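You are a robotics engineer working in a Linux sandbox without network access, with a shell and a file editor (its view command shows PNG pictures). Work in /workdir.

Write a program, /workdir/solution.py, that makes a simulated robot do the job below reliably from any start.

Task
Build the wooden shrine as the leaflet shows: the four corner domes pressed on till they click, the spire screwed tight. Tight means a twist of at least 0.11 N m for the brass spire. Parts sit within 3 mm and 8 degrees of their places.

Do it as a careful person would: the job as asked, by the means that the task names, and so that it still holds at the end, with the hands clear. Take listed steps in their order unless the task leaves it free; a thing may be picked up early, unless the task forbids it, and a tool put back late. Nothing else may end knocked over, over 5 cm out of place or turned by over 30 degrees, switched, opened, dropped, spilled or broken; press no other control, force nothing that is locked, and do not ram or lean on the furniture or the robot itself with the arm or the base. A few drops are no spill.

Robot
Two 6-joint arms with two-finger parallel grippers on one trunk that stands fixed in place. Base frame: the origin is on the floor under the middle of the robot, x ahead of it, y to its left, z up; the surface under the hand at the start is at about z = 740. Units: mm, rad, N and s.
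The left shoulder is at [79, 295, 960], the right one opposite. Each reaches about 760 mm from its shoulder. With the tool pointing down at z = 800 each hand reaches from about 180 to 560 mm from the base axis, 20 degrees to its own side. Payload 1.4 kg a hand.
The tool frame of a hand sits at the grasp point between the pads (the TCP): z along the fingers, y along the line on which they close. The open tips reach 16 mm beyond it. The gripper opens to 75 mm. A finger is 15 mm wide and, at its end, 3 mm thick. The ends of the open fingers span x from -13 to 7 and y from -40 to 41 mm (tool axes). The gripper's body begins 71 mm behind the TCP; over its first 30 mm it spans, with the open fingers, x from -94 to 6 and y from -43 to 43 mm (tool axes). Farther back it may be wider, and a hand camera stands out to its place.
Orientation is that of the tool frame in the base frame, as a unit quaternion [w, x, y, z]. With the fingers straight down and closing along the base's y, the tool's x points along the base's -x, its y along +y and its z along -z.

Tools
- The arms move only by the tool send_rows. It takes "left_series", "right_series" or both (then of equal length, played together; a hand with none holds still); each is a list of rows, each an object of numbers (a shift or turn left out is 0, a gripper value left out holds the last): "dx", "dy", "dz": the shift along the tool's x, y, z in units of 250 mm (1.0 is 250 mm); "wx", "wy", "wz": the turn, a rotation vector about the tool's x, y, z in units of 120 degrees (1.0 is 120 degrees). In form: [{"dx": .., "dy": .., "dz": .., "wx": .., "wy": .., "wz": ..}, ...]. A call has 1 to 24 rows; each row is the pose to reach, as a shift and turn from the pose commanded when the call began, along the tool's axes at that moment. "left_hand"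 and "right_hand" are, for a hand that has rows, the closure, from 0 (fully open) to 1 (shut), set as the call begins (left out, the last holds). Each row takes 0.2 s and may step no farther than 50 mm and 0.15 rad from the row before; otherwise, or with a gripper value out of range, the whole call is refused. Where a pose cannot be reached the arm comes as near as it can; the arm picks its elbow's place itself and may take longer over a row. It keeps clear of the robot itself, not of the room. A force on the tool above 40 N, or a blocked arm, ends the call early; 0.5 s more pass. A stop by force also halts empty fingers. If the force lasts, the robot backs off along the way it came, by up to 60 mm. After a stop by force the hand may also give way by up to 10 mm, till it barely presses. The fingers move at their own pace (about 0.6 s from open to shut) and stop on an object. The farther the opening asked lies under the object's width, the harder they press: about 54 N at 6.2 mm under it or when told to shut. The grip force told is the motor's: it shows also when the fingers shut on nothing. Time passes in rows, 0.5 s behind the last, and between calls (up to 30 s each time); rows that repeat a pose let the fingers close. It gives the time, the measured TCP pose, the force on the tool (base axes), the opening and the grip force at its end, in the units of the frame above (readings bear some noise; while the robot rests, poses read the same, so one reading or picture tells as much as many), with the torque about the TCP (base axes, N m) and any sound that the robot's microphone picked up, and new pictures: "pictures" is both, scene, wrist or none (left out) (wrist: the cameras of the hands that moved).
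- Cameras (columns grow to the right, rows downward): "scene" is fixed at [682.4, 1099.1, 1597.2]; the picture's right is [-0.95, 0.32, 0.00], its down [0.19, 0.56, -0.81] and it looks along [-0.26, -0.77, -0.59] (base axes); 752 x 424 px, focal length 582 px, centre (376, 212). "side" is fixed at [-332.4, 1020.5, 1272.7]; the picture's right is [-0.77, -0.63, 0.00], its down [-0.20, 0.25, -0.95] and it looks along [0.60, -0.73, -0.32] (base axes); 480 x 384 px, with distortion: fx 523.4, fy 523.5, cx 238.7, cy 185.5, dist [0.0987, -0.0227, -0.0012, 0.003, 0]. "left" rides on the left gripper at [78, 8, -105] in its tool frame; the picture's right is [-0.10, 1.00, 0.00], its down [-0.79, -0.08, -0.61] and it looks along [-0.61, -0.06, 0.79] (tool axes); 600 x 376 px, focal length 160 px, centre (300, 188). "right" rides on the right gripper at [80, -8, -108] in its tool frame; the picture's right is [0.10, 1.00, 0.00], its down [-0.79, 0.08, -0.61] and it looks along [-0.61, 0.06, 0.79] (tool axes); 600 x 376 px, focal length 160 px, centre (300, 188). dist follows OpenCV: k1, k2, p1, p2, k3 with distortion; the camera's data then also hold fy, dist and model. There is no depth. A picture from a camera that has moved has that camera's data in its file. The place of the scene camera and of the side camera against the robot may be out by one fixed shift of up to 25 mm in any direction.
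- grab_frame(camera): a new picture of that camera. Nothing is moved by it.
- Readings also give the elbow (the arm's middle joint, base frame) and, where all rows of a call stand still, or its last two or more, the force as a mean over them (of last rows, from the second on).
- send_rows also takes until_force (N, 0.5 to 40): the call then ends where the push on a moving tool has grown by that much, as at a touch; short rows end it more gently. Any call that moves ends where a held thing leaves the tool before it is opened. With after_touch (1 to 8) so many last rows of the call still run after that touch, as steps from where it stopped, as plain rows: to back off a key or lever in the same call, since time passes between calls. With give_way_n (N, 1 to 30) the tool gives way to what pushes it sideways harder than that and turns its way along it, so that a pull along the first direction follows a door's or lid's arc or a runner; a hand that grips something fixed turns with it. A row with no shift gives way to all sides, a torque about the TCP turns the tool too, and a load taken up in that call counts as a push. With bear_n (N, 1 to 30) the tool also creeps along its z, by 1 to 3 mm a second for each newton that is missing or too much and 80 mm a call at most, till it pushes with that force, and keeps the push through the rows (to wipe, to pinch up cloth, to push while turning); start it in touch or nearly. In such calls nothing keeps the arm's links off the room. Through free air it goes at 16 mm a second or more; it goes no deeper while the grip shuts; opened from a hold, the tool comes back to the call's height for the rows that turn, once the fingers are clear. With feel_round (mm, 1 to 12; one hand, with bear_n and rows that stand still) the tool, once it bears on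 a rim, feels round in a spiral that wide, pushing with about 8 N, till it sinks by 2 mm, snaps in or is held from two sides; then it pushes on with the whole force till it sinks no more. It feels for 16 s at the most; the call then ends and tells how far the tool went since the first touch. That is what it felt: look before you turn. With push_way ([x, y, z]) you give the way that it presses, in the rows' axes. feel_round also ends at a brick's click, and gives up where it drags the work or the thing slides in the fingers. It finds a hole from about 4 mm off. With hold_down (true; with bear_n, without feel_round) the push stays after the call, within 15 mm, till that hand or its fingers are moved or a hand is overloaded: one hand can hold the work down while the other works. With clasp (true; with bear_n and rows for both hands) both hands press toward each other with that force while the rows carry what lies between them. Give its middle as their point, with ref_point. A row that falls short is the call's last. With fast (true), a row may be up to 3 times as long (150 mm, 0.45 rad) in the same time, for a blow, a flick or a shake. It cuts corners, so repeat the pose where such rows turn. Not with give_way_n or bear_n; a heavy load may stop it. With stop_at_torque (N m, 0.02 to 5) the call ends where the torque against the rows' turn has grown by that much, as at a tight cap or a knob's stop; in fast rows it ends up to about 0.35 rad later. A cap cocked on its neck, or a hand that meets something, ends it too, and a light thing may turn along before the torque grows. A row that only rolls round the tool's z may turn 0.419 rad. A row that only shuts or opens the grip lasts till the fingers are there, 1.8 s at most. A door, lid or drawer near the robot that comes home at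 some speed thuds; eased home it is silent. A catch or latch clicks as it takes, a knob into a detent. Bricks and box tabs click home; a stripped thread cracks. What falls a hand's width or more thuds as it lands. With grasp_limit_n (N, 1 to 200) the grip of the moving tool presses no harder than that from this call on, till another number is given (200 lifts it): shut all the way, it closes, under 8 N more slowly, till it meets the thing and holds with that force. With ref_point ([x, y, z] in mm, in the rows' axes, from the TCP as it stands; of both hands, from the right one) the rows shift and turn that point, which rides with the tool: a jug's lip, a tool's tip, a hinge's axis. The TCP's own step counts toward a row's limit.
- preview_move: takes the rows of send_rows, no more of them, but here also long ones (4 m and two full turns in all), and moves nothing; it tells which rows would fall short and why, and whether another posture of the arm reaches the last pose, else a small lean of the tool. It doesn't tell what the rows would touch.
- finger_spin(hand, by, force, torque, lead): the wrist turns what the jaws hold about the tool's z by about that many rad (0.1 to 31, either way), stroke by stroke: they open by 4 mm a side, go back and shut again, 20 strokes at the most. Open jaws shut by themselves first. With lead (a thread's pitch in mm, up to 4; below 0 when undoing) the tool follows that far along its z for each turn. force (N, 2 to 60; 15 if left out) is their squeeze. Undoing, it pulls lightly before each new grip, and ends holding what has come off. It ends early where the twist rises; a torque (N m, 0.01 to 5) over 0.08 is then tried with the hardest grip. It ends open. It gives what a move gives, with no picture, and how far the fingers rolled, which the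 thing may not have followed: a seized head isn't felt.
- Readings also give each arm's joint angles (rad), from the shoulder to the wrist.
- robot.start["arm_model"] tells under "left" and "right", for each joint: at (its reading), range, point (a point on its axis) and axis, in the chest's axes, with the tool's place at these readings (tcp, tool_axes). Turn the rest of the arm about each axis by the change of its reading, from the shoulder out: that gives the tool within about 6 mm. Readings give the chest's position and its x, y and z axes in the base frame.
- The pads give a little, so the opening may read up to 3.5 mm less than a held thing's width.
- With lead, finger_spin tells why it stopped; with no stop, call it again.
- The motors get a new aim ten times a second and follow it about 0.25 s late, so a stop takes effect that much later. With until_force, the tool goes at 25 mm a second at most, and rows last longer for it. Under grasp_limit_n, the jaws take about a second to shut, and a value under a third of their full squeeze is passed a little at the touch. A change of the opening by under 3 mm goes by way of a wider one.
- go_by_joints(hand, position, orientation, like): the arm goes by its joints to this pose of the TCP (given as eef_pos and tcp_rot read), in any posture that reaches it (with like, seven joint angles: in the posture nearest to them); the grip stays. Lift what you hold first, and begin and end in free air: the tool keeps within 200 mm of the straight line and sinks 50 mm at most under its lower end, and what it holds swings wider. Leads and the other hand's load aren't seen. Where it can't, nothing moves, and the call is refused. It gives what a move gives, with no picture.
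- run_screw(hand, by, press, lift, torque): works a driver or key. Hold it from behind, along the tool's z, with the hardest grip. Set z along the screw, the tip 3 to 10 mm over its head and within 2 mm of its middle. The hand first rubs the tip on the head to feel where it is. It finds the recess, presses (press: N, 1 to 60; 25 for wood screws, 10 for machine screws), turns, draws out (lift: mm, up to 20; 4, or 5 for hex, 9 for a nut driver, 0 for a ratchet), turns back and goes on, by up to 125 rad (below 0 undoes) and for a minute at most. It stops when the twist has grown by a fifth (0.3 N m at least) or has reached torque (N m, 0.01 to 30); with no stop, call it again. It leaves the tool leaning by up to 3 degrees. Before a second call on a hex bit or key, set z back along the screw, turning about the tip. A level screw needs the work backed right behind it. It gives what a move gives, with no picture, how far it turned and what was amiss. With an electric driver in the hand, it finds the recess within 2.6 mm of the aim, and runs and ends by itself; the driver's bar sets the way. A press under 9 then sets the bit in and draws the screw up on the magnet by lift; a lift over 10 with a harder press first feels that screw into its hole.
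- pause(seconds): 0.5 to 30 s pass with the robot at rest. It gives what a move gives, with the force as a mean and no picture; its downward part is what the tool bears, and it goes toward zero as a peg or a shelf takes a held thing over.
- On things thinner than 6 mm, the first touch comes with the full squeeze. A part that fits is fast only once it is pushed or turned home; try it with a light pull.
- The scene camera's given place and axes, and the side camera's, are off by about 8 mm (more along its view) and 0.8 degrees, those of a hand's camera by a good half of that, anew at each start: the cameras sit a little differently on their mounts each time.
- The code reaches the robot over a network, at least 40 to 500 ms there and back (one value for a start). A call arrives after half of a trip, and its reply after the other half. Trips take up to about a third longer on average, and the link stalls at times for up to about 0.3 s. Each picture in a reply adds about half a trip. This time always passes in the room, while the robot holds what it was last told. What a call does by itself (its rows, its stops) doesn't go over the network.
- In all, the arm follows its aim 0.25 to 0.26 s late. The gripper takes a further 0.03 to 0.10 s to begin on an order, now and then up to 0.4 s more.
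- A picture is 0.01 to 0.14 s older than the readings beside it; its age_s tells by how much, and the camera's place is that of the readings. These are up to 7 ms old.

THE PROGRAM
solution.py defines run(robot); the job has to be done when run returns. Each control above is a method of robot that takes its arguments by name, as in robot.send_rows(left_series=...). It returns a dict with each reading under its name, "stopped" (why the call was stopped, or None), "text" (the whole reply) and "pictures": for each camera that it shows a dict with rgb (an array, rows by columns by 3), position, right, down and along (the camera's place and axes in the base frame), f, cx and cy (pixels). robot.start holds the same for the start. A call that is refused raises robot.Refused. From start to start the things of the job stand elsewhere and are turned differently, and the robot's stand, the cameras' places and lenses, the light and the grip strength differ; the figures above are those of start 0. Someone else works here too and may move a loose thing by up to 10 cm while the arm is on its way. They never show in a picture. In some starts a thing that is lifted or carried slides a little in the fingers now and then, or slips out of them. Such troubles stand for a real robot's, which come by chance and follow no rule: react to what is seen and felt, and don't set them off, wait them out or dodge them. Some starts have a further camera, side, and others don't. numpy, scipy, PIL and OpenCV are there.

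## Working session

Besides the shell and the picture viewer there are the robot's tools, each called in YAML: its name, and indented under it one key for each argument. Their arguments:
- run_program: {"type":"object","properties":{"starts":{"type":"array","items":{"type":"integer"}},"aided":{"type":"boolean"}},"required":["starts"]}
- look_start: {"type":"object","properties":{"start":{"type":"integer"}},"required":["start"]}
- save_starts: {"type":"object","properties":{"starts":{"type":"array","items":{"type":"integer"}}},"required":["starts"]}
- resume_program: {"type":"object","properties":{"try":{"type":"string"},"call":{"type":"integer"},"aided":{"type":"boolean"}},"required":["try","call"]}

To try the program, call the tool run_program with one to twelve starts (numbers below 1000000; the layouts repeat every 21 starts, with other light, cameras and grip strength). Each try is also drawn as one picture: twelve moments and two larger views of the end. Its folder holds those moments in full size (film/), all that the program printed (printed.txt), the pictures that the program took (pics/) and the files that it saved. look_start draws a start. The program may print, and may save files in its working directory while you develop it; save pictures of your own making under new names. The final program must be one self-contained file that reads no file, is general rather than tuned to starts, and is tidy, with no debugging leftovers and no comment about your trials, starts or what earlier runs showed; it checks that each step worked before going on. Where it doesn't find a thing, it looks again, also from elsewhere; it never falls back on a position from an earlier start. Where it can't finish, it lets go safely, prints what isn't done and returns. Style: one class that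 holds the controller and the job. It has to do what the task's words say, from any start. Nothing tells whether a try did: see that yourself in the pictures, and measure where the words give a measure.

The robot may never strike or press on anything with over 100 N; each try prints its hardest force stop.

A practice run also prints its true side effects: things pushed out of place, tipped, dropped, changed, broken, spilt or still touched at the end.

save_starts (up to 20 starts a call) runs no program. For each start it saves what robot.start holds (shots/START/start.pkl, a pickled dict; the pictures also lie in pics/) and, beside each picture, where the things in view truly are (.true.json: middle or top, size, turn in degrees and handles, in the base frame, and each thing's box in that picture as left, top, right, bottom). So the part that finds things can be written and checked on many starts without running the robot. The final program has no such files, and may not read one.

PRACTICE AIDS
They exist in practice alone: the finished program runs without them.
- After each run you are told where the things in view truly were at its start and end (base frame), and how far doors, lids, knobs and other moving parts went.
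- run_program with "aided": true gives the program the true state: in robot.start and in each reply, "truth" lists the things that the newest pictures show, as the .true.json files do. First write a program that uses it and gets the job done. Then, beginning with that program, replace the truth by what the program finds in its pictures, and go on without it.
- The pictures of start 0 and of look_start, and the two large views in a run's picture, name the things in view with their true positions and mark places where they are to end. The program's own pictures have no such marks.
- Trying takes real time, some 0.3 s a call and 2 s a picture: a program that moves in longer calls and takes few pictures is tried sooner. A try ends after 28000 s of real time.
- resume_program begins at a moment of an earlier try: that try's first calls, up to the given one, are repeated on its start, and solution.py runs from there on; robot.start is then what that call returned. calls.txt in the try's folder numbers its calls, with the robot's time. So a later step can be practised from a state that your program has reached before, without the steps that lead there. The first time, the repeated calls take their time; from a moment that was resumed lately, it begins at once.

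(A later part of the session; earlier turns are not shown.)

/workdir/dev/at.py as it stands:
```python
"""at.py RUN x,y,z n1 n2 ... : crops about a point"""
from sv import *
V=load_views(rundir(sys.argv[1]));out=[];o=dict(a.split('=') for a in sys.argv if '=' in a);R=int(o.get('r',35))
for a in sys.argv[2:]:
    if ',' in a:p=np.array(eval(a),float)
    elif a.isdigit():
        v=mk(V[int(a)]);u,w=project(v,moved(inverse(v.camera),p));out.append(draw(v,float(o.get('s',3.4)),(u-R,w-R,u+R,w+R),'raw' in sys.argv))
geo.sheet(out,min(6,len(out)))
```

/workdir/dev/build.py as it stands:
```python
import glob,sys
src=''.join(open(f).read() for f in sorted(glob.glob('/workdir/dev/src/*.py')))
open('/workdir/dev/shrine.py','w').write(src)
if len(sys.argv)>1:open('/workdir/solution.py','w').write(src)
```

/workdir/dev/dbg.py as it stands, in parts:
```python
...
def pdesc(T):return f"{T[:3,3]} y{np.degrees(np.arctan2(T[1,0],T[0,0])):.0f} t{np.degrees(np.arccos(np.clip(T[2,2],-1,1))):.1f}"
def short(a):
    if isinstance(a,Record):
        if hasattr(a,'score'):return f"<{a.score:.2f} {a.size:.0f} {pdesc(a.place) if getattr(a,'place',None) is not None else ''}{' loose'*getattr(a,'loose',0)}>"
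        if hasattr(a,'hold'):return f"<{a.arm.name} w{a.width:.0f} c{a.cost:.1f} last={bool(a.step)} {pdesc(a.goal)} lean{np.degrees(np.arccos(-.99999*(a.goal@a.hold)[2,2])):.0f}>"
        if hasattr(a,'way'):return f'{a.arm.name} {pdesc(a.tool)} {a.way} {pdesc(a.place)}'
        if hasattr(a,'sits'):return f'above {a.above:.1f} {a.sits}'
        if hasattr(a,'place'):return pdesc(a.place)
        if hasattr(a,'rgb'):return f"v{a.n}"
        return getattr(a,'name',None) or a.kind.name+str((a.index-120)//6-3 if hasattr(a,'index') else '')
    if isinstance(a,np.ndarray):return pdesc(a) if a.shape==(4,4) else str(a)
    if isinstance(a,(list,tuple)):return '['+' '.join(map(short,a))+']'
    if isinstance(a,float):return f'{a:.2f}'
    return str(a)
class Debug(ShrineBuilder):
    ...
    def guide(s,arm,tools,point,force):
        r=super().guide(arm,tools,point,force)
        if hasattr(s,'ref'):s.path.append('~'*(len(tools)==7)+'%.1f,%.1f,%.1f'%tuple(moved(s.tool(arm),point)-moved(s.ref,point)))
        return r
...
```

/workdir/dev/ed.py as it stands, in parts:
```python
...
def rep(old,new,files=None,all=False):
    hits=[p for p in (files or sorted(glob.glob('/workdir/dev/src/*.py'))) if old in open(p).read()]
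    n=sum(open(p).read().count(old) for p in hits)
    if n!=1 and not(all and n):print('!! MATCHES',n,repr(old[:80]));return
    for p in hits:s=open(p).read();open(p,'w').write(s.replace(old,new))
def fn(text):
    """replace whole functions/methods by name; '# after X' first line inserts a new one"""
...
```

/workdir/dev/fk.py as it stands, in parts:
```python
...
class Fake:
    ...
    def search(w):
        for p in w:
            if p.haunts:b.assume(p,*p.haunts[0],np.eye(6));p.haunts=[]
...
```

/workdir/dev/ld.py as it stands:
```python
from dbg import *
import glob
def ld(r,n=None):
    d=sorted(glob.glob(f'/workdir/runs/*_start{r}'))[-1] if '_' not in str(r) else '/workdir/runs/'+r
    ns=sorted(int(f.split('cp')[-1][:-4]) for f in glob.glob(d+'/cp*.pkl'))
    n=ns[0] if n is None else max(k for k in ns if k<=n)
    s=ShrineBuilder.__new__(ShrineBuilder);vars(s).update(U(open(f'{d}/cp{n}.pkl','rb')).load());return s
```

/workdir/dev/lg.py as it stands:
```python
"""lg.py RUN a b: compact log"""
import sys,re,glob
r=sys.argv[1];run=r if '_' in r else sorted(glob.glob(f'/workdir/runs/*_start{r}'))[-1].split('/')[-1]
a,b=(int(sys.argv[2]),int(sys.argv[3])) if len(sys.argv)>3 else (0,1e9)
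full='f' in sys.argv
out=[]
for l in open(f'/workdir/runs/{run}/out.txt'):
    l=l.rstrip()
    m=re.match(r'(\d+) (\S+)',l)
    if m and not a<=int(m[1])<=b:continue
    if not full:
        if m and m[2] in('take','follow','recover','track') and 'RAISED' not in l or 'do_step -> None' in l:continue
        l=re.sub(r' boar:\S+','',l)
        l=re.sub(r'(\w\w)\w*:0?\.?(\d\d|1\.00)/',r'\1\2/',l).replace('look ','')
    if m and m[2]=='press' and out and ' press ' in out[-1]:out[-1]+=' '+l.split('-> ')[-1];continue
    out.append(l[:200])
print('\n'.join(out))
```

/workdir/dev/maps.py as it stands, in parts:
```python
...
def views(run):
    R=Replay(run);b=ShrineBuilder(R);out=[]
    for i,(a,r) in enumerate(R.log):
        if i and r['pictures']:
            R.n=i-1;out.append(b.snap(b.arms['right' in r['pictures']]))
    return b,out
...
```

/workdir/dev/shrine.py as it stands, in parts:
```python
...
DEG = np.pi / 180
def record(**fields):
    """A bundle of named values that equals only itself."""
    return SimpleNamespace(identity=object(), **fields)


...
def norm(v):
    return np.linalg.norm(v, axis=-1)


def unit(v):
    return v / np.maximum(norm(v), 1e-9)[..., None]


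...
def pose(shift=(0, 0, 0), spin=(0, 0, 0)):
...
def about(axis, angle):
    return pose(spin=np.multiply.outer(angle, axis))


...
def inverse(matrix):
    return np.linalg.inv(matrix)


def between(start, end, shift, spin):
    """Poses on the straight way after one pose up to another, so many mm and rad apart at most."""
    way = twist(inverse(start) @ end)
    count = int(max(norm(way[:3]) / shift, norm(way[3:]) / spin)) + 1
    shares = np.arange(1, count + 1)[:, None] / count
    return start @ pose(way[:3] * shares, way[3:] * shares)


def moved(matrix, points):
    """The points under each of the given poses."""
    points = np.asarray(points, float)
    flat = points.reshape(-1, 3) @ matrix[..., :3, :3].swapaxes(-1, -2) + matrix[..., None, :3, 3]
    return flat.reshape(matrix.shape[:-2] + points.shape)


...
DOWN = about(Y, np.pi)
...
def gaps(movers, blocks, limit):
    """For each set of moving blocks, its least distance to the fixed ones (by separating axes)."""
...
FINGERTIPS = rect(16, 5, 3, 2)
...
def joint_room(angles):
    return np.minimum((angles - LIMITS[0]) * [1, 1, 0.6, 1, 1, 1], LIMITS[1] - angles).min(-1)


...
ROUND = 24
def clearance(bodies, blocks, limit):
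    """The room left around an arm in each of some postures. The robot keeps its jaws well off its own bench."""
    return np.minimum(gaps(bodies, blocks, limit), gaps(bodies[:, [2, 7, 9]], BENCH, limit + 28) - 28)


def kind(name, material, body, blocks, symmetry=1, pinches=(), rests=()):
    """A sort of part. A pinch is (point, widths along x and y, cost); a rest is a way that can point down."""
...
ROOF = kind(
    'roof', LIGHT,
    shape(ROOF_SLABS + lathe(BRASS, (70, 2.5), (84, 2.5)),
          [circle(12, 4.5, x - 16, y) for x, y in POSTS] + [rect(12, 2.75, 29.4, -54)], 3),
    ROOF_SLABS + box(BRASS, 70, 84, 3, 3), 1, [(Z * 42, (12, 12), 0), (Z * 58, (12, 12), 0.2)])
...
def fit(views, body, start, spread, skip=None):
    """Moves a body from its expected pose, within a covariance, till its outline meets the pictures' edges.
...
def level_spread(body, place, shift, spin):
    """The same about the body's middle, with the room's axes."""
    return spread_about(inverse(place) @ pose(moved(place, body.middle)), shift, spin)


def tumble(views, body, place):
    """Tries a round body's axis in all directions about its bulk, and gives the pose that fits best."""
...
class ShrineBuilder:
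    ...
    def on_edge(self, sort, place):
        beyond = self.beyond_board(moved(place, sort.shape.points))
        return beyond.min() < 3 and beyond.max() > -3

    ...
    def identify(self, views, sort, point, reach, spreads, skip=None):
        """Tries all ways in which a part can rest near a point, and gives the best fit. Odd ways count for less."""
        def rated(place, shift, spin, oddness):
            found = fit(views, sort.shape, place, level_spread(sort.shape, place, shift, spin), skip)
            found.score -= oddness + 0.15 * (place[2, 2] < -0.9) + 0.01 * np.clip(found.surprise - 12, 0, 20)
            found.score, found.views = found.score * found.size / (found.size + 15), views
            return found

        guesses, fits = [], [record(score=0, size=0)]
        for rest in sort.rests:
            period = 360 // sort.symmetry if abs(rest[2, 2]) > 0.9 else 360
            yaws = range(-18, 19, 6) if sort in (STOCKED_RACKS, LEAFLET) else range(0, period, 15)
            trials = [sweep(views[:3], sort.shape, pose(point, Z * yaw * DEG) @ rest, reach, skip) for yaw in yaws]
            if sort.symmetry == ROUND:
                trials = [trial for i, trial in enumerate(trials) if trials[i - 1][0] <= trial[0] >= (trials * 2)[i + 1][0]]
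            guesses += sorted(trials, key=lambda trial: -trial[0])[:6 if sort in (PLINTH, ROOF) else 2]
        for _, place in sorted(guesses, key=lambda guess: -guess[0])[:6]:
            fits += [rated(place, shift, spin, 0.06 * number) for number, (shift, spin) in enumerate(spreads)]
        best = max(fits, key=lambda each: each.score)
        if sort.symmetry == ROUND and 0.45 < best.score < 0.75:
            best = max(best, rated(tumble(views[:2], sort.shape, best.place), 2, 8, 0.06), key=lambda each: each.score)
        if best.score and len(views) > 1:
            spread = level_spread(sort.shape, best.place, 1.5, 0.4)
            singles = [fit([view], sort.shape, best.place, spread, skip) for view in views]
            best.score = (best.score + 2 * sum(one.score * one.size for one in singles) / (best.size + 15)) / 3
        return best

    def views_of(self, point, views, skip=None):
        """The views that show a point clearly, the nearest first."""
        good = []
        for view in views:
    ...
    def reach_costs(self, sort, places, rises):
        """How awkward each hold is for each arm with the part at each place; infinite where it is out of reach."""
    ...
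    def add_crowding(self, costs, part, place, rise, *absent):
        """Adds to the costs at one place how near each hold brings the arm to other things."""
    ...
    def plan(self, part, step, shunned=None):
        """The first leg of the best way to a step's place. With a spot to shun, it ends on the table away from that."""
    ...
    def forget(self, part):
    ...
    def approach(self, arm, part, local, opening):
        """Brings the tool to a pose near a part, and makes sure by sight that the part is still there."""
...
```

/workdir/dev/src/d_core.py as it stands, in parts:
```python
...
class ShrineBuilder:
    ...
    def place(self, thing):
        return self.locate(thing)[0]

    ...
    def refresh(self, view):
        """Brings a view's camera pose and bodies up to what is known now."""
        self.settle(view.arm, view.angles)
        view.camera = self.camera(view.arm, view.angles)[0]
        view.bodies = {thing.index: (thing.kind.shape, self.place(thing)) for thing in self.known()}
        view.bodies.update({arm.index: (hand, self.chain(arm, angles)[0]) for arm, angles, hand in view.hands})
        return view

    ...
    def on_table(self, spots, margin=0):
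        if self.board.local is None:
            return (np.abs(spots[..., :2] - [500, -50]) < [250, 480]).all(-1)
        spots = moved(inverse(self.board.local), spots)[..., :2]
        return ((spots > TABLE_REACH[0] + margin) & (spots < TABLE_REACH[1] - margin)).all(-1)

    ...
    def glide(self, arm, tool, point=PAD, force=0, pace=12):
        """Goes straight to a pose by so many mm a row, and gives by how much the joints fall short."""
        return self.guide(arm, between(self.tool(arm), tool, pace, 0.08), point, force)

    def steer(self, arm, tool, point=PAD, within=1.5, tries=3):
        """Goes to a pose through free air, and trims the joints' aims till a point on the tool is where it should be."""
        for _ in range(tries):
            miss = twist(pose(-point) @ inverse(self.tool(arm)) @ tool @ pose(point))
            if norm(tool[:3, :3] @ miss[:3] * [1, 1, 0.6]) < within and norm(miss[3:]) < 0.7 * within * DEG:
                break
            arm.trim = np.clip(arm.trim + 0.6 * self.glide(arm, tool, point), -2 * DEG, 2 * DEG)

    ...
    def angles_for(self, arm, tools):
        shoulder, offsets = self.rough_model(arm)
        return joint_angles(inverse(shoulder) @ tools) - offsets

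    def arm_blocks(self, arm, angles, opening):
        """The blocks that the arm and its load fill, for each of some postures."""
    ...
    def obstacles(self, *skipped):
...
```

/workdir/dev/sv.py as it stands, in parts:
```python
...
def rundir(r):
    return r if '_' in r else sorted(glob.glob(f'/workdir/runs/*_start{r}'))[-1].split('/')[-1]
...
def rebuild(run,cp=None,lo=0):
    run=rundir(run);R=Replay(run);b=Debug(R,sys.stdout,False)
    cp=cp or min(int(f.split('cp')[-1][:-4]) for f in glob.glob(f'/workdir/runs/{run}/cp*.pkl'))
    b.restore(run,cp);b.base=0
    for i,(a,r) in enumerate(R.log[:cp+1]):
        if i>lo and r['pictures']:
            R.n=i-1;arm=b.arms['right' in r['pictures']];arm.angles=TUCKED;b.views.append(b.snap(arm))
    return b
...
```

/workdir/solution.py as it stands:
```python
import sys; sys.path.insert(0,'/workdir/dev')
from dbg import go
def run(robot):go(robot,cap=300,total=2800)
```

```bash
cd /workdir/dev; python3 sv.py 64 47 44 51 42 on=10 r=70 s=2.5 k=4; grep -h "register roof" ../runs/0[12]*_start*/out.txt | awk '$1<70' | wc -l;  grep "register roof" ../runs/0[12]*_start*/out.txt | awk -F'[: ]' '$2<70' | grep -v " y-\?[0-2] " | cut -c1-120
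```

```text
60
../runs/018_start10/out.txt:57 register roof10 <0.52 2045 [463.3 212.3 748.7] y81 t0.4> -> None
../runs/022_start7/out.txt:54 register roof10 <0.56 1978 [453.4 233.6 749. ] y172 t0.3> -> None
../runs/023_start10/out.txt:54 register roof10 [460.4 214.9 747.8] y82 t0.6 -> None
../runs/023_start6/out.txt:53 register roof10 [385.1  41.6 748.8] y107 t0.2 -> None
../runs/025_start16/out.txt:53 register roof10 [336.4 326.5 748.9] y66 t0.6 -> None
../runs/026_start27/out.txt:53 register roof10 [387.9  40.9 749.1] y106 t0.2 -> None
../runs/026_start31/out.txt:55 register roof10 [459.9 212.2 749.2] y81 t0.1 -> None
../runs/028_start44/out.txt:53 register roof10 [573.8  91.9 749.5] y180 t1.1 -> None
../runs/028_start49/out.txt:53 register roof10 [452.4 232.4 748.9] y172 t0.2 -> None
../runs/028_start58/out.txt:53 register roof10 [334.9 322.4 748.8] y66 t1.1 -> None
```

View /workdir/v/a.png

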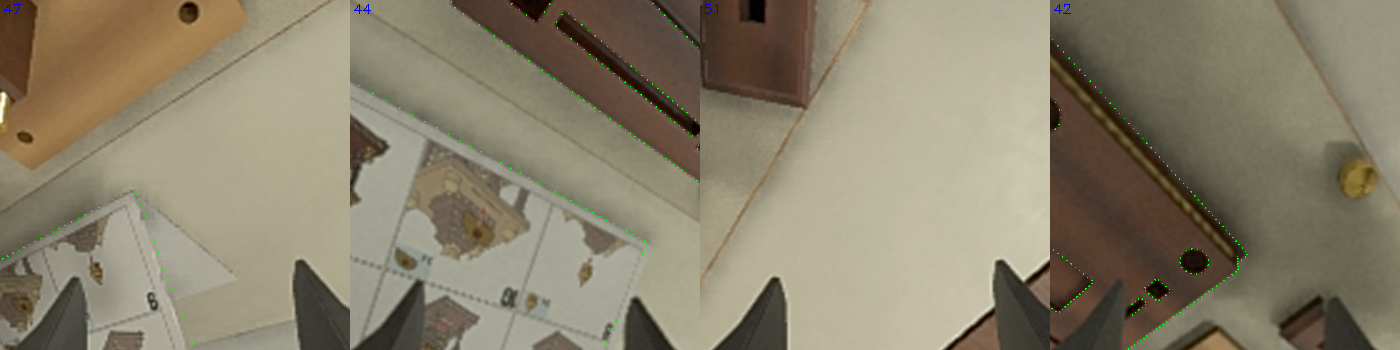

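```bash
cd /workdir/dev; python3 at.py 64 525,98,760 47 44 51 42 r=85 s=2 raw
```

```text
(no output)
```

View /workdir/v/a.png

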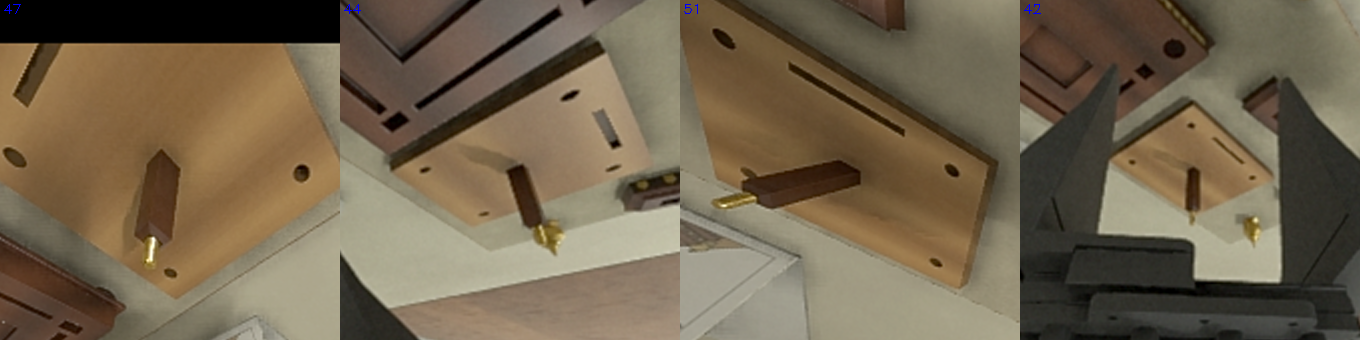

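```bash
cd /workdir/dev; cat > t2.py <<'E'
from sv import *
import re
for r in sys.argv[1:]:
    run=rundir(r)
    l=[l for l in open(f'/workdir/runs/{run}/out.txt') if 'identify' in l and 'roof' in l][0]
    ns=[int(x) for x in re.findall(r'v(\d+)',l)];pt=np.array([float(x) for x in re.search(r'roof \[([^\]]*)\]',l)[1].split()])
    b=rebuild(run,None,30);b.out=open('/dev/null','w')
    for p in b.parts:
        if p.parent is None:p.local=None
    vs=[b.refresh(v) for n in ns for v in b.views if v.n==n]
    f=b.identify(vs,ROOF,pt,40,[((6, 6, 0.5), (0.3, 0.3, 6)), ((6, 6, 4), (3, 3, 6))],b.roof.index)
    o=[]
    for T in f.place,f.place@about(Z,np.pi):
        sp=level_spread(ROOF.shape,T,1.5,.4)
        g=fit(vs,ROOF.shape,T,sp)
        o.append('%.2f '%g.score+' '.join('%.2f'%fit([v],ROOF.shape,T,sp).score for v in vs))
    print(r,short(f),'|',' | '.join(o))
E
time python3 t2.py 64 44 49 65 73 69
```

```text
64 <0.66 2247 [523.6  97.8 747.8] y0 t0.2> | 0.57 0.65 0.54 0.86 0.81 | 0.47 0.53 0.45 0.72 0.67
44 <0.66 2075 [573.9  91.  748.5] y-1 t0.6> | 0.53 0.65 0.77 0.80 0.74 | 0.47 0.53 0.62 0.66 0.65
49 <0.69 2127 [452.1 232.7 748.2] y172 t0.5> | 0.63 0.77 0.78 0.74 0.62 | 0.50 0.71 0.62 0.57 0.54
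65 <0.71 2071 [570.5  91.9 749.1] y-0 t0.2> | 0.67 0.66 0.78 0.77 0.78 | 0.54 0.52 0.67 0.63 0.63
73 <0.70 1676 [459.1 209.7 748.8] y81 t0.2> | 0.70 0.77 0.67 0.83 0.50 | 0.54 0.58 0.51 0.67 0.43
69 <0.71 1901 [386.   38.8 748.6] y107 t0.2> | 0.68 0.78 0.72 0.77 0.69 | 0.54 0.62 0.55 0.71 0.51
real	0m27.140s
user	0m25.956s
sys	0m1.124s
```

```bash
cd /workdir/dev; cat > e1.py <<'E'
from ed import *
rep('''        best = max(fits, key=lambda each: each.score)
        if sort.symmetry == ROUND and 0.45 < best.score < 0.75:
            best = max(best, rated(tumble(views[:2], sort.shape, best.place), 2, 8, 0.06), key=lambda each: each.score)
        if best.score and len(views) > 1:
            spread = level_spread(sort.shape, best.place, 1.5, 0.4)
            singles = [fit([view], sort.shape, best.place, spread, skip) for view in views]
            best.score = (best.score + 2 * sum(one.score * one.size for one in singles) / (best.size + 15)) / 3
        return best
''','''        best = max(fits, key=lambda each: each.score)
        finalists = [best]
        if sort.symmetry == ROUND and 0.45 < best.score < 0.75:
            finalists.append(rated(tumble(views[:2], sort.shape, best.place), 2, 8, 0.1))
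        if sort is ROOF and best.score:
            finalists.append(rated(best.place @ about(Z, np.pi), 2, 0.5, 0))
        for found in finalists if best.score and len(views) > 1 else ():
            spread = level_spread(sort.shape, found.place, 1.5, 0.4)
            singles = [fit([view], sort.shape, found.place, spread, skip) for view in views]
            found.score = (found.score + 2 * sum(one.score * one.size for one in singles) / (found.size + 15)) / 3
        return max(finalists, key=lambda each: each.score)
''')
E
python3 e1.py; python3 build.py; python3 lg.py 78 630 800 | grep -v "^[0-9]* [lr] " | cut -c1-170 | head -70; grep -h "register large" ../runs/*_start{15,36,57,78}/out.txt | cut -c1-80
```

```text
630 above 0.1 True
630 == step 15 large tier cpu 195 clock 878.90
630 plan large tier15 -> None
630 plan_rake large tier15 -> left [766.6 273.7 770.6] y-80 t120.0 [-86.6  50.    0. ] [713.7 321.2 740.1] y-84 t0.1
647 identify [v647 v645 v643 v641] large tier [762.6 294.3 740. ] -> <0.66 959 [775.5 293.  739.6] y6 t0.3>
647 register large tier15 [775.5 293.  739.6] y6 t0.3 -> None
647 plan large tier15 -> None
647 plan_rake large tier15 -> left [759.6 307.3 770.6] y80 t120.0 [-77.9 -45.    0. ] [714.8 265.9 740. ] y86 t0.1
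663 identify [v663 v661 v657 v659] large tier [762.6 285.2 740. ] -> <0.62 903 [772.  291.4 740.4] y6 t0.4>
663 register large tier15 [772.  291.4 740.4] y6 t0.4 -> None
663 plan large tier15 -> None
663 plan_rake large tier15 -> left [757.6 306.1 771.7] y80 t125.0 [-77.9 -45.    0. ] [712.4 265.  740.1] y87 t0.1
679 identify [v679 v677 v673 v675] large tier [762.7 285.3 740. ] -> <0.63 992 [770.2 291.5 739.7] y6 t0.2>
679 register large tier15 [770.2 291.5 739.7] y6 t0.2 -> None
679 plan large tier15 -> None
679 plan_rake large tier15 -> left [758.6 274.7 770.4] y-80 t120.0 [-77.8  77.8   0. ] [714.6 346.8 739.8] y-92 t0.1
695 identify [v695 v693 v691 v689] large tier [753.8 294.4 740. ] -> <0.68 1117 [766.9 293.1 740.2] y4 t0.3>
695 register large tier15 [766.9 293.1 740.2] y4 t0.3 -> None
695 plan large tier15 -> None
695 plan_rake large tier15 -> left [756.6 276.9 771.6] y-80 t125.0 [-77.8  77.8   0. ] [711.3 349.3 739.9] y-93 t0.0
711 identify [v711 v709 v707 v705] large tier [762.9 294.5 740. ] -> <0.65 963 [770.8 290.9 737.3] y4 t0.9>
711 register large tier15 [770.8 290.9 737.3] y4 t0.9 -> None
711 plan large tier15 -> None
711 plan_rake large tier15 -> left [756.6 275.9 771.6] y-80 t125.0 [-77.8  77.8   0. ] [711.6 347.3 740. ] y-93 t0.1
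727 identify [v727 v725 v723 v721] large tier [762.8 294.3 740. ] -> <0.68 965 [772.1 291.2 737.7] y5 t0.7>
727 register large tier15 [772.1 291.2 737.7] y5 t0.7 -> None
727 plan large tier15 -> None
727 plan_rake large tier15 -> left [757.6 276.9 771.8] y-80 t125.0 [-77.8  77.8   0. ] [711.8 348.9 740.1] y-93 t0.1
743 identify [v743 v741 v739 v737] large tier [762.7 294.1 740. ] -> <0.66 945 [772.  290.9 737.4] y4 t0.8>
743 register large tier15 [772.  290.9 737.4] y4 t0.8 -> None
743 RAISED the large tier does not sit right.
743 plan large tier15 -> None
743 plan_rake large tier15 -> left [757.6 275.9 771.6] y-80 t125.0 [-77.8  77.8   0. ] [712.5 347.3 739.9] y-94 t0.1
759 identify [v759 v757 v755 v753] large tier [762.6 294.  740. ] -> <0.68 961 [772.4 291.  737.3] y4 t0.8>
759 register large tier15 [772.4 291.  737.3] y4 t0.8 -> None
759 plan large tier15 -> None
759 plan_rake large tier15 -> left [754.6 306.1 771.7] y80 t125.0 [-69.3 -40.    0. ] [717.  267.4 740. ] y78 t0.1
775 identify [v775 v773 v769 v771] large tier [699.5 266.8 740. ] -> <0.66 1320 [708.8 266.8 739.9] y-13 t0.3>
775 register large tier15 [708.8 266.8 739.9] y-13 t0.3 -> None
775 plan large tier15 -> None
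775 plan_rake large tier15 -> None
775 RAISED the large tier is out of reach.
783 identify [v783 v781 v777 v779] large tier [699.5 266.8 740. ] -> <0.68 1369 [708.8 266.9 740.4] y167 t0.1>
783 register large tier15 [708.8 266.9 740.4] y167 t0.1 -> None
783 plan large tier15 -> None
783 plan_rake large tier15 -> left [691.6 242.1 771.8] y80 t125.0 [ 65.  112.6   0. ] [750.1 365.6 740.2] y-107 t0.1
789 FAIL out of time
789 == end cpu 248 clock 1180.40
72 register large tier15 <0.64 1182 [780.  289.2 741.5] y7 t0.2> -> None
89 register large tier15 [783.3 288.8 756.1] y-173 t178.2 -> None
69 register large tier15 [782.2 287.2 739.4] y7 t0.9 -> None
69 register large tier15 [780.  288.7 738.8] y7 t1.0 -> None
647 register large tier15 [775.5 293.  739.6] y6 t0.3 -> None
663 register large tier15 [772.  291.4 740.4] y6 t0.4 -> None
679 register large tier15 [770.2 291.5 739.7] y6 t0.2 -> None
695 register large tier15 [766.9 293.1 740.2] y4 t0.3 -> None
711 register large tier15 [770.8 290.9 737.3] y4 t0.9 -> None
727 register large tier15 [772.1 291.2 737.7] y5 t0.7 -> None
743 register large tier15 [772.  290.9 737.4] y4 t0.8 -> None
759 register large tier15 [772.4 291.  737.3] y4 t0.8 -> None
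775 register large tier15 [708.8 266.8 739.9] y-13 t0.3 -> None
783 register large tier15 [708.8 266.9 740.4] y167 t0.1 -> Nonegrep: ../runs/*_start57/out.txt: No such file or directory
```

```bash
cd /workdir/runs/031_start78; ls; ls film
```

```text
calls.txt
cp162.pkl
cp187.pkl
cp219.pkl
cp245.pkl
cp276.pkl
cp325.pkl
cp351.pkl
cp383.pkl
cp416.pkl
cp443.pkl
cp470.pkl
cp476.pkl
cp510.pkl
cp550.pkl
cp576.pkl
cp602.pkl
cp630.pkl
cp789.pkl
cp94.pkl
film
film.png
log.pkl
out.txt
pics
printed.txt
solution.py
views.pkl
00_0s.png
01_37s.png
02_66s.png
03_120s.png
04_201s.png
05_304s.png
06_377s.png
07_520s.png
08_711s.png
09_927s.png
10_1031s.png
11_1180s.png
```

```bash
cd /workdir/dev; python3 lg.py 78 630 665 | cut -c1-170; python3 - <<'E'
import cv2
a=cv2.imread('/workdir/runs/031_start78/film/00_0s.png');b=cv2.imread('/workdir/runs/031_start78/film/09_927s.png');print(a.shape)
import numpy as np
cv2.imwrite('/workdir/v/a.png',np.hstack([a,b]))
E
cat tr.py
```

```text
630 l pl55/0.4/0.0 ro75/0.3/0.1 do64/0.1/0.7
630 above 0.1 True
630 == step 15 large tier cpu 195 clock 878.90
630 plan large tier15 -> None
630 plan_rake large tier15 -> left [766.6 273.7 770.6] y-80 t120.0 [-86.6  50.    0. ] [713.7 321.2 740.1] y-84 t0.1
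633 l pl00/0.0/0.0 ro00/0.0/0.0 la66/0.4/0.2
641 l pl51/0.5/0.1 ro62/0.9/0.1
643 l pl00/0.0/0.0 ro00/0.0/0.0
645 l pl00/0.0/0.0 ro00/0.0/0.0
647 l pl00/0.0/0.0 ro00/0.0/0.0
647 identify [v647 v645 v643 v641] large tier [762.6 294.3 740. ] -> <0.66 959 [775.5 293.  739.6] y6 t0.3>
647 register large tier15 [775.5 293.  739.6] y6 t0.3 -> None
647 plan large tier15 -> None
647 plan_rake large tier15 -> left [759.6 307.3 770.6] y80 t120.0 [-77.9 -45.    0. ] [714.8 265.9 740. ] y86 t0.1
649 l pl00/0.0/0.0 ro00/0.0/0.0 la80/1.7/0.1
657 l pl53/0.3/0.1 ro70/0.8/0.1
659 l pl00/0.0/0.0 ro00/0.0/0.0
661 l pl00/0.0/0.0 ro00/0.0/0.0
663 l pl00/0.0/0.0 ro00/0.0/0.0
663 identify [v663 v661 v657 v659] large tier [762.6 285.2 740. ] -> <0.62 903 [772.  291.4 740.4] y6 t0.4>
663 register large tier15 [772.  291.4 740.4] y6 t0.4 -> None
663 plan large tier15 -> None
663 plan_rake large tier15 -> left [757.6 306.1 771.7] y80 t125.0 [-77.9 -45.    0. ] [712.4 265.  740.1] y87 t0.1
665 l pl00/0.0/0.0 ro00/0.0/0.0 la81/2.2/0.4
(400, 640, 3)
"""tr.py RUN a b [name]: aims and readings per call"""
from sv import *
def rd(r,n):return pose(r[n+'_eef_pos'],Rotation.from_quat(np.roll(r[n+'_tcp_rot'],-1)).as_rotvec())
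def trace(run):
    L=load(rundir(run));aim={n:rd(L[0][1],n) for n in('left','right')}
    for i,(a,r) in enumerate(L):
        if "position" in a:aim[a["hand"]]=pose(a["position"],Rotation.from_quat(np.roll(a["orientation"],-1)).as_rotvec())
        for n in aim:
            if n+'_series' in a:
                v=np.array([a[n+'_series'][-1].get(k,0) for k in ROW_KEYS])*ROW_UNITS
                aim[n]=rd(r,n) if r['stopped'] else aim[n]@pose(v[:3],v[3:])
                yield i,n,a,r,aim[n],rd(r,n)
if __name__=='__main__':
  for i,n,a,r,A,R in trace(sys.argv[1]):
    if int(sys.argv[2])<=i<=int(sys.argv[3]):
        S=inverse(pose((60,300 if n=='left' else -300,960)));qa,q=joint_angles(S@A),joint_angles(S@R)
        t=[t for t in r.get('truth') or [] if len(sys.argv)>4 and sys.argv[4] in t['name']]
        t=min(t,key=lambda t:norm(t['centre']-R[:3,3])) if t else None
        print(i,len(a[n+'_series']),R[:3,3],A[:3,3]-R[:3,3],'lag',(qa-q)/DEG,'F',np.array(r[n+'_contact_force']),f'room {joint_room(qa):.2f}' if joint_room(qa)<.1 else '',*([np.r_[t['centre'],t['tilt']]] if t else []))
```

View /workdir/v/a.png

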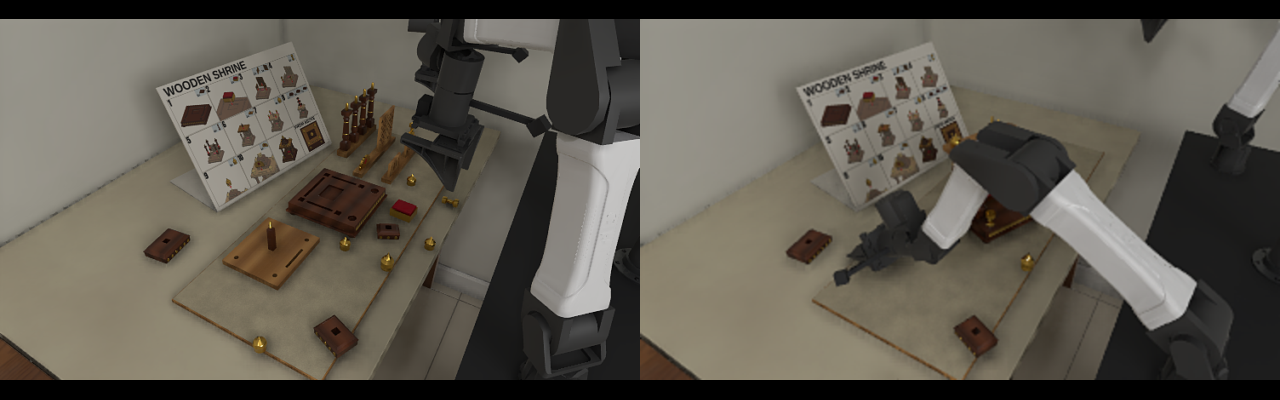

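```bash
cd /workdir/dev; python3 tr.py 78 631 640 tier; python3 tr.py 78 648 656 tier; python3 tr.py 78 760 768 tier; grep -l "plan_rake" ../runs/*/out.txt | while read f; do echo $f; grep "plan_rake\|register.*tier" $f | awk '$1>100' | head -5 | cut -c1-130; done
```

```text
631 18 [ 298.3 -372.  1085. ] [ 0.4 -1.8  2.7] lag [-0.2  0.1 -0.7  0.3 -0.3 -0.1] F [-2.5 -0.3 -3.9]  [359. 309. 759.   0.]
632 23 [772.1 273.  794.2] [-1.7  2.8 -5.1] lag [ 0.2  0.2  0.7 -0.7  0.   0.3] F [ 0.8 -0.3  0.6]  [774. 289. 750.   0.]
634 2 [769.1 275.7 770.4] [ 1.9  2.1 -0.8] lag [ 0.2  0.6 -0.8 -0.2  0.1  0.1] F [-1.4  0.6  1.4]  [774. 289. 750.   0.]
635 2 [770.  275.6 761.9] [ -4.    3.1 -13.3] lag [ 0.2  1.1 -0.5  1.1  0.3 -0.2] F [-5.4  0.   2.3]  [774. 289. 750.   0.]
636 1 [769.5 277.1 761.5] [-16.2   2.  -36.3] lag [ 0.1  1.9  0.3  3.2  0.3 -0.4] F [ 0.4 -1.   3.7]  [774. 289. 750.   0.]
637 20 [676.7 321.9 743. ] [ -9.    4.5 -10.4] lag [ 0.5 -0.1  0.8  1.8 -0.  -0.4] F [ 4.4 -1.3 -0.6]  [772. 290. 750.   0.]
638 5 [683.4 324.8 758.9] [2.4 2.5 6.8] lag [ 0.2 -0.5 -0.  -0.3 -0.1  0. ] F [ 1.2  0.  -0.2]  [772. 290. 750.   0.]
639 6 [685.  324.6 785.2] [-0.3  2.5  3.6] lag [ 0.2 -0.6  0.3  0.2  0.2 -0.1] F [ 1.5 -0.5 -0.9]  [772. 290. 750.   0.]
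640 18 [632.2 360.4 893.9] [1.1 2.3 5.8] lag [ 0.3 -0.4 -0.3  0.1 -0.3 -0.3] F [-9.7 -3.5 -2.3]  [772. 290. 750.   0.]
648 14 [764.4 312.7 791.9] [-0.9 -2.9 -4.8] lag [-0.3  0.5 -0.  -0.2  0.4 -0.1] F [ 9.2 -0.8 -1.9]  [772. 290. 750.   0.]
650 2 [764.1 308.4 770.7] [ 1.1 -1.  -2.3] lag [-0.1  0.7 -0.7  0.   0.3 -0.5] F [-0.2  0.3  1.9]  [772. 290. 750.   0.]
651 2 [763. 309. 760.] [ -3.3  -0.6 -13. ] lag [-0.   1.3 -0.7  0.8 -0.  -0.1] F [-0.3  0.5  0.7]  [772. 290. 750.   0.]
652 1 [762.5 308.3 758.8] [-15.8  -0.9 -36.7] lag [-0.1  2.2  0.1  2.8  0.1  0.5] F [-11.    0.8   6.8]  [772. 290. 750.   0.]
653 18 [678.1 265.7 740.2] [ -8.   -3.  -10.5] lag [-0.4  0.2  0.6  1.3  0.2  0.2] F [ 4.9  0.9 -0.8]  [769. 288. 750.   0.]
654 5 [686.1 262.1 757.2] [ 3.7 -0.8  7.3] lag [-0.  -0.4 -0.2 -0.5 -0.  -0.2] F [ 5.2  0.4 -4.9]  [769. 288. 750.   0.]
655 6 [687.2 262.2 783.3] [0.3 1.  2.8] lag [ 0.2 -0.4  0.1  0.2 -0.3  0. ] F [ 2.2 -1.  -2.7]  [769. 288. 750.   0.]
656 13 [634.  303.4 893.8] [0.9 3.8 5.4] lag [ 0.4 -0.4 -0.2  0.1 -0.   0.3] F [ 3.3  0.7 -1.9]  [769. 288. 750.   0.]
760 14 [757.6 309.4 794.2] [-0.  -0.9 -5.6] lag [-0.1  0.8 -0.3 -0.4  0.3 -0.1] F [-1.4  0.6  1.5]  [764. 290. 750.   0.]
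762 3 [757.3 307.8 772.5] [-0.8 -1.1 -6.5] lag [-0.1  0.8 -0.4  0.   0.1 -0.4] F [ 4.7 -0.5  0.3]  [764. 290. 750.   0.]
763 3 [757.9 307.3 761.3] [ -5.1   0.1 -13.4] lag [ 0.1  0.9  0.5  0.  -0.2 -0.2] F [-2.2  0.5  1.9]  [764. 290. 750.   0.]
764 1 [757.6 309.5 761.3] [-17.7  -1.6 -32.9] lag [-0.1  1.5  0.5  3.6 -0.1  0.3] F [ 0.6 -0.5  1.4]  [764. 290. 750.   0.]
765 17 [690.9 270.5 760. ] [-19.5  -3.7 -28.3] lag [-0.4  0.9  1.1  3.4 -0.3  0.6] F [2.8 1.1 0.5]  [704. 265. 750.   0.]
766 1 [689.8 267.7 761.9] [-0.5 -3.  -0. ] lag [-0.2 -0.1 -0.1  0.5 -0.2  0. ] F [ 7.9  0.7 -5. ]  [704. 264. 750.   0.]
767 6 [687.8 265.9 782.2] [ 1.3 -0.5  4.6] lag [ 0.  -0.4  0.  -0.  -0.1  0.1] F [ 2.4 -0.7 -1.9]  [704. 264. 750.   0.]
768 13 [635.9 306.8 892.3] [0.7 2.4 6.6] lag [ 0.3 -0.6 -0.1  0.1 -0.4 -0.2] F [-3.9 -0.7 -2.1]  [704. 264. 750.   0.]
../runs/026_start27/out.txt
523 register large tier15 [379.1  92.9 749. ] y87 t0.0 -> None
556 plan_rake middle tier16 -> left [665.9 157.5 774.4] y80 t140.0 [-34.6  20.    0. ] [655.8 181.9 740.1] y86 t0.2
573 register middle tier16 [659.2 185.4 740.7] y121 t1.0 -> None
591 register middle tier16 [346.4   8.3 749. ] y58 t0.0 -> None
630 register small tier17 [303.4 131.  751. ] y15 t0.8 -> None
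../runs/026_start31/out.txt
125 register middle tier16 [365.  347.9 748.7] y77 t0.3 -> None
679 plan_rake large tier15 -> left [655.3 284.  775.1] y-90 t145.0 [-7.8 29.   0. ] [654.5 306.2 740.3] y81 t0.1
696 register large tier15 [661.4 289.7 738.6] y82 t0.6 -> None
696 plan_rake large tier15 -> left [653.3 297.  775.1] y-90 t145.0 [-14.1  14.1   0. ] [645.6 304.2 740.2] y82 t0.2
712 register large tier15 [659.  292.3 738. ] y83 t0.8 -> None
../runs/026_start32/out.txt
520 plan_rake large tier15 -> left [627.3 368.  780.8] y-90 t145.0 [-58.  -15.5   0. ] [591.7 332.5 746.1] y58 t11.0
537 register large tier15 [628.6 352.7 745.3] y28 t6.7 -> None
537 plan_rake large tier15 -> left [613.3 377.  780.9] y-90 t145.0 [-40.   0.   0.] [595.8 357.9 746.1] y58 t11.3
553 register large tier15 [621.4 357.5 743.9] y43 t11.7 -> None
../runs/031_start69/out.txt
570 register large tier15 [366.8  37.  749. ] y105 t0.0 -> None
608 plan_rake middle tier16 -> left [665.4 167.3 774.3] y-100 t140.0 [-34.6  20.    0. ] [653.3 178.  740.2] y85 t0.1
625 register middle tier16 [662.4 183.3 739.4] y121 t0.7 -> None
642 register middle tier16 [373.7  28.4 749. ] y168 t0.0 -> None
../runs/031_start73/out.txt
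612 plan_rake large tier15 -> left [655.3 283.  775.2] y-90 t145.0 [-21.2  21.2   0. ] [640.9 297.1 740.4] y82 t0.2
629 register large tier15 [655.9 282.6 739.5] y82 t0.6 -> None
629 plan_rake large tier15 -> left [648.3 290.  775. ] y-90 t145.0 [-14.1  14.1   0. ] [640.9 297.  740.2] y82 t0.1
645 register large tier15 [653.3 285.2 738.8] y82 t0.6 -> None
../runs/031_start78/out.txt
144 register small tier17 [412.7 461.1 740. ] y176 t0.0 -> None
630 plan_rake large tier15 -> left [766.6 273.7 770.6] y-80 t120.0 [-86.6  50.    0. ] [713.7 321.2 740.1] y-84 t0.1
647 register large tier15 [775.5 293.  739.6] y6 t0.3 -> None
647 plan_rake large tier15 -> left [759.6 307.3 770.6] y80 t120.0 [-77.9 -45.    0. ] [714.8 265.9 740. ] y86 t0.1
663 register large tier15 [772.  291.4 740.4] y6 t0.4 -> None
```

```bash
cd /workdir/dev; cat ed.py; cat > e1.py <<'E'
from ed import *
fn('''
# delete rake_ends
@@
# after plan
    def slides(self, part):
        """How a fingertip can shift a lying part: pulled along by the middle of its top, or pushed round by one end."""
        block = moved(self.place(part), part.kind.blocks[0])
        middle, halves = block.mean(0), (block[[1, 3, 4]] - block[0]) / 2
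        short, long, up = sorted(halves, key=lambda half: (abs(unit(half)[2]) > 0.7, norm(half)))
        for way in moved(about(Z, np.arange(ROUND) * 15 * DEG), 10 * X):
            yield middle + up * np.sign(up[2]) - 2 * Z, pose(np.outer(np.arange(16), way)), 3
        for side, end in product((short, -short), (long, -long)):
            pivot, spin = middle - 0.6 * end, Z * np.sign(np.cross(side, end)[2]) * 0.2 * 40 / norm(end)
            tip = middle + side + 5 * unit(side) + 0.75 * end + 2 * Z
            yield tip, pose(pivot, np.outer(np.arange(-1, 11), spin)) @ pose(-pivot), 0
@@
# after slides
    def strokes(self, part):
        """The slides of a part, of each length for which they stay clear of other things."""
        sort, start = part.kind, self.place(part)
        blocks, lifted = self.obstacles(part), pose(Z * (13 if self.on_edge(sort, start) else 5))
        blocks = blocks[blocks[..., 2].max(1) > moved(lifted @ start, sort.blocks)[..., 2].min()]
        least = min(gaps(moved(lifted @ start, sort.blocks)[None], blocks, 4)[0] - 0.5, 3)
        for tip, motions, force in self.slides(part):
            body = moved(lifted @ motions @ start, sort.blocks)
            room = gaps(body, blocks, 30)
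            free = (room > least - 6 * (not force)) & self.on_table(body, 12).all((1, 2))
            for count in range(3, np.r_[free[1:], False].argmin() + 2):
                yield record(tips=moved(motions[:count], tip), places=motions[:count] @ start, force=force, room=room[count - 1])
@@
    def rake_posture(self, part, stroke):
        """Adds to a stroke the arm, and the pose of its shut hand, that can best lead a fingertip along it."""
        yaws, leans, rolls = np.array(list(product(range(-180, 180, 10), range(0, 80, 5), range(-90, 91, 30)))).T * DEG
        turns = about(Z, yaws) @ about(Y, -leans) @ DOWN @ about(Z, rolls)
        points = FINGERTIPS[moved(turns, FINGERTIPS)[..., 2].argmin(1)]
        marks = [0, len(stroke.tips) // 2, -1]
        stations = pose(np.r_[stroke.tips[marks], stroke.tips[:1] + 25 * Z])[:, None] @ turns @ pose(-points)
        blocks, own, options = self.obstacles(part), moved(self.place(part), part.kind.blocks), []
        for arm in self.arms:
            angles = self.angles_for(arm, stations)
            room = joint_room(angles).min(0)
            for i in np.argsort(-room)[:min((room > 0.04).sum(), 300)]:
                body = self.arm_blocks(arm, angles[:, i], 0)
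                beside = stroke.force or (gaps(body[:1], own, 3)[0] > 2
                                          and gaps(body[2:3], moved(stroke.places[-1], part.kind.blocks), 0)[0] > -8)
                if beside and clearance(body + 7 * Z, blocks, 10).min() > 8:
                    options.append(((0.25 / room[i]) ** 2 + leans[i] ** 2, arm, stations[0, i], points[i]))
        if options:
            _, stroke.arm, stroke.tool, stroke.point = min(options, key=lambda option: option[0])
        return bool(options)
@@
    def plan_rake(self, part):
        """A stroke that brings a part to where a hold reaches it, or else well nearer to a shoulder."""
        def remoteness(place):
            return min(norm(place[:2, 3] - arm.shoulder[:2, 3]) for arm in self.arms)

        strokes = list(self.strokes(part))
        if not strokes:
            return None
        costs = self.reach_costs(part.kind, np.array([stroke.places[-1] for stroke in strokes]), 20)
        costs += np.array([len(stroke.tips) / 10 + self.random.uniform(0, part.failures) for stroke in strokes])[:, None, None]
        best = np.argsort(costs.min((1, 2)))[:150]
        for i in best:
            self.add_crowding(costs[i], part, strokes[i].places[-1], 20)
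        direct = [strokes[i] for i in sorted(best, key=lambda i: costs[i].min()) if np.isfinite(costs[i].min())]
        limit = remoteness(self.place(part)) - 15
        nearer = sorted((stroke for stroke in strokes if stroke.room > 25 and 500 < remoteness(stroke.places[-1]) < limit),
                        key=lambda stroke: remoteness(stroke.places[-1]) + len(stroke.tips))
        return next((stroke for stroke in direct[:16] + nearer[:8] if self.rake_posture(part, stroke)), None)
@@
    def rake(self, part, stroke):
        """Shifts a part with a fingertip, and looks where it has got to."""
        arm, start = stroke.arm, self.place(part)
        part.failures += 0.5
        self.approach(arm, part, inverse(start) @ pose(25 * Z) @ stroke.tool, 0)
        tools = pose(moved(self.place(part) @ inverse(start), stroke.tips) - stroke.tips[0]) @ stroke.tool
        self.steer(arm, pose((7 if stroke.force else 14) * Z) @ tools[0], stroke.point, 2.5)
        for force in (stroke.force / 3, stroke.force):
            self.glide(arm, tools[0], stroke.point, force, 5)
        path = np.concatenate([between(a, b, 6, 1) for a, b in zip(tools, tools[1:])])
        self.guide(arm, path, stroke.point, stroke.force)
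        for tool in tools[-1], pose(25 * Z) @ path[-1 if stroke.force else -3]:
            self.glide(arm, tool, stroke.point, 0, 5)
        arm.engaged = False
        part.local = stroke.places[-1]
        self.forget(part)
        self.search([part])
''')
rep("if hasattr(a,'way'):return f'{a.arm.name} {pdesc(a.tool)} {a.way} {pdesc(a.place)}'","if hasattr(a,'tips'):return f'{a.arm.name} {pdesc(a.tool)} F{a.force} {a.tips[0]} {a.tips[-1]} {pdesc(a.places[-1])}'",['dbg.py'])
E
python3 e1.py; python3 build.py; cat > t3.py <<'E'
from ld import *
for r,n,i in (('78',630,15),('69',608,16),('73',612,15),('32',520,15)):
    s=ld(r,n);p=s.parts[i]
    for t in s.things:vars(t).setdefault('haunts',[])
    print(r,pdesc(p.local))
    for k in range(4):
        t=time.time();st=s.plan_rake(p);print('  ',short(st),round(time.time()-t,1))
        if not st:break
        p.local=st.places[-1];l=s.plan(p,s.steps[i]);print('  ',short(l))
        if l:break
E
python3 t3.py
```

```text
import glob
def rep(old,new,files=None,all=False):
    hits=[p for p in (files or sorted(glob.glob('/workdir/dev/src/*.py'))) if old in open(p).read()]
    n=sum(open(p).read().count(old) for p in hits)
    if n!=1 and not(all and n):print('!! MATCHES',n,repr(old[:80]));return
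    for p in hits:s=open(p).read();open(p,'w').write(s.replace(old,new))
def fn(text):
    """replace whole functions/methods by name; '# after X' first line inserts a new one"""
    import re
    for blk in re.split(r'\n@@\n',text.strip('\n')):
        after=None
        if blk.startswith('# after '):after,blk=blk.split('\n',1);after=after[8:]
        delete=blk.startswith('# delete ')
        name=blk[9:].strip() if delete else after or re.search(r'def (\w+)',blk).group(1)
        for p in sorted(glob.glob('/workdir/dev/src/*.py')):
            L=open(p).read().split('\n')
            I=[i for i,l in enumerate(L) if re.match(rf'(    )?def {name}\(',l)]
            if I:
                i=I[0];ind=len(L[i])-len(L[i].lstrip());j=i+1
                while j<len(L) and(not L[j].strip() or len(L[j])-len(L[j].lstrip())>ind):j+=1
                while not L[j-1].strip():j-=1
                if L[i-1].strip()=='@staticmethod':i-=1
                gap=['']*(1 if ind else 2)
                if delete:L[i-len(gap):j]=[]
                elif after:L[j:j]=gap+blk.split('\n')
                else:L[i:j]=blk.split('\n')
                open(p,'w').write('\n'.join(L));break
        else:print('!! NO FUNCTION',name)
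78 [777.7 289.3 740.1] y7 t0.1
   left [764.3 294.  768.6] y-80 t120.0 F3 [777.7 289.2 758.1] [725.7 319.2 758.1] [725.7 319.3 740.1] y7 t0.1 0.4
   None
   left [715.5 324.5 771.5] y-80 t135.0 F3 [725.7 319.2 758.1] [686.9 464.1 758.1] [686.9 464.1 740.1] y7 t0.1 0.4
   None
   left [677.  468.  772.2] y-70 t140.0 F3 [686.9 464.1 758.1] [536.9 464.1 758.1] [536.9 464.1 740.1] y7 t0.1 1.4
   <left w57 c13.8 last=False [399.2 207.8 749. ] y153 t0.0 lean0>
69 [685.4 167.7 740.2] y122 t0.1
   left [678.7 176.  772.3] y-100 t140.0 F3 [685.3 167.7 758.2] [617.7 185.9 758.2] [617.7 185.8 740.2] y122 t0.1 1.1
   <left w46 c13.3 last=False [360.4   4.7 749. ] y37 t0.0 lean40>
73 [662.1 275.8 740.4] y81 t0.2
   left [655.3 282.9 773.2] y-90 t145.0 F3 [662.  275.9 758.4] [640.8 297.1 758.4] [640.9 297.1 740.4] y81 t0.2 1.5
   <left w57 c7.1 last=True [-0. -0. 12.] y0 t0.0 lean40>
32 [633.1 337.7 745.6] y-0 t11.0
   left [584.3 366.1 778.6] y-80 t145.0 F0 [592.2 360.3 763.8] [682.7 354.9 763.8] [658.2 319.5 745.6] y-81 t11.0 1.6
   <left w57 c7.6 last=True [ 0.  0. 12.] y-180 t0.0 lean40>
```

```bash
cd /workdir/dev; cat > e1.py <<'E'
from ed import *
fn('''
    def strokes(self, part):
        """The slides of a part, of each length for which they stay clear. Heights count tenfold, so low steps stop it too."""
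        sort, start, tall = part.kind, self.place(part), np.array([1, 1, 10])
        blocks, lifted = self.obstacles(part) * tall, pose(Z * (13 if self.on_edge(sort, start) else 5))
        least = min(gaps(moved(lifted @ start, sort.blocks)[None] * tall, blocks, 4)[0] - 0.5, 3)
        for tip, motions, force in self.slides(part):
            body = moved(lifted @ motions @ start, sort.blocks)
            room = gaps(body * tall, blocks, 30)
            free = (room > least - 6 * (not force)) & self.on_table(body, 12).all((1, 2))
            for count in range(3, np.r_[free[1:], False].argmin() + 2):
                yield record(tips=moved(motions[:count], tip), places=motions[:count] @ start, force=force, room=room[count - 1])
''')
rep('''            return min(norm(place[:2, 3] - arm.shoulder[:2, 3]) for arm in self.arms)
''','''            ways = np.array([place[:2, 3] - arm.shoulder[:2, 3] for arm in self.arms])
            return (norm(ways) - 60 * np.abs(unit(ways) @ place[:2, 1])).min()
''')
rep("limit = remoteness(self.place(part)) - 15","limit = remoteness(self.place(part)) - 22")
rep("stroke.room > 25 and 500 <","stroke.room > 12 and 450 <")
rep("or else well nearer to a shoulder.","or else nearer to a shoulder or end-on to it.")
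E
python3 e1.py; python3 build.py; python3 t3.py
```

```text
78 [777.7 289.3 740.1] y7 t0.1
   None 0.4
69 [685.4 167.7 740.2] y122 t0.1
   left [678.7 176.  772.3] y-100 t140.0 F3 [685.3 167.7 758.2] [617.7 185.9 758.2] [617.7 185.8 740.2] y122 t0.1 1.1
   <left w46 c13.3 last=False [360.4   4.7 749. ] y37 t0.0 lean40>
73 [662.1 275.8 740.4] y81 t0.2
   left [655.3 282.9 773.2] y-90 t145.0 F3 [662.  275.9 758.4] [640.8 297.1 758.4] [640.9 297.1 740.4] y81 t0.2 1.0
   <left w57 c7.1 last=True [-0. -0. 12.] y0 t0.0 lean40>
32 [633.1 337.7 745.6] y-0 t11.0
   left [584.3 366.1 778.6] y-80 t145.0 F0 [592.2 360.3 763.8] [682.7 354.9 763.8] [658.2 319.5 745.6] y-81 t11.0 1.7
   <left w57 c7.6 last=True [ 0.  0. 12.] y-180 t0.0 lean40>
```

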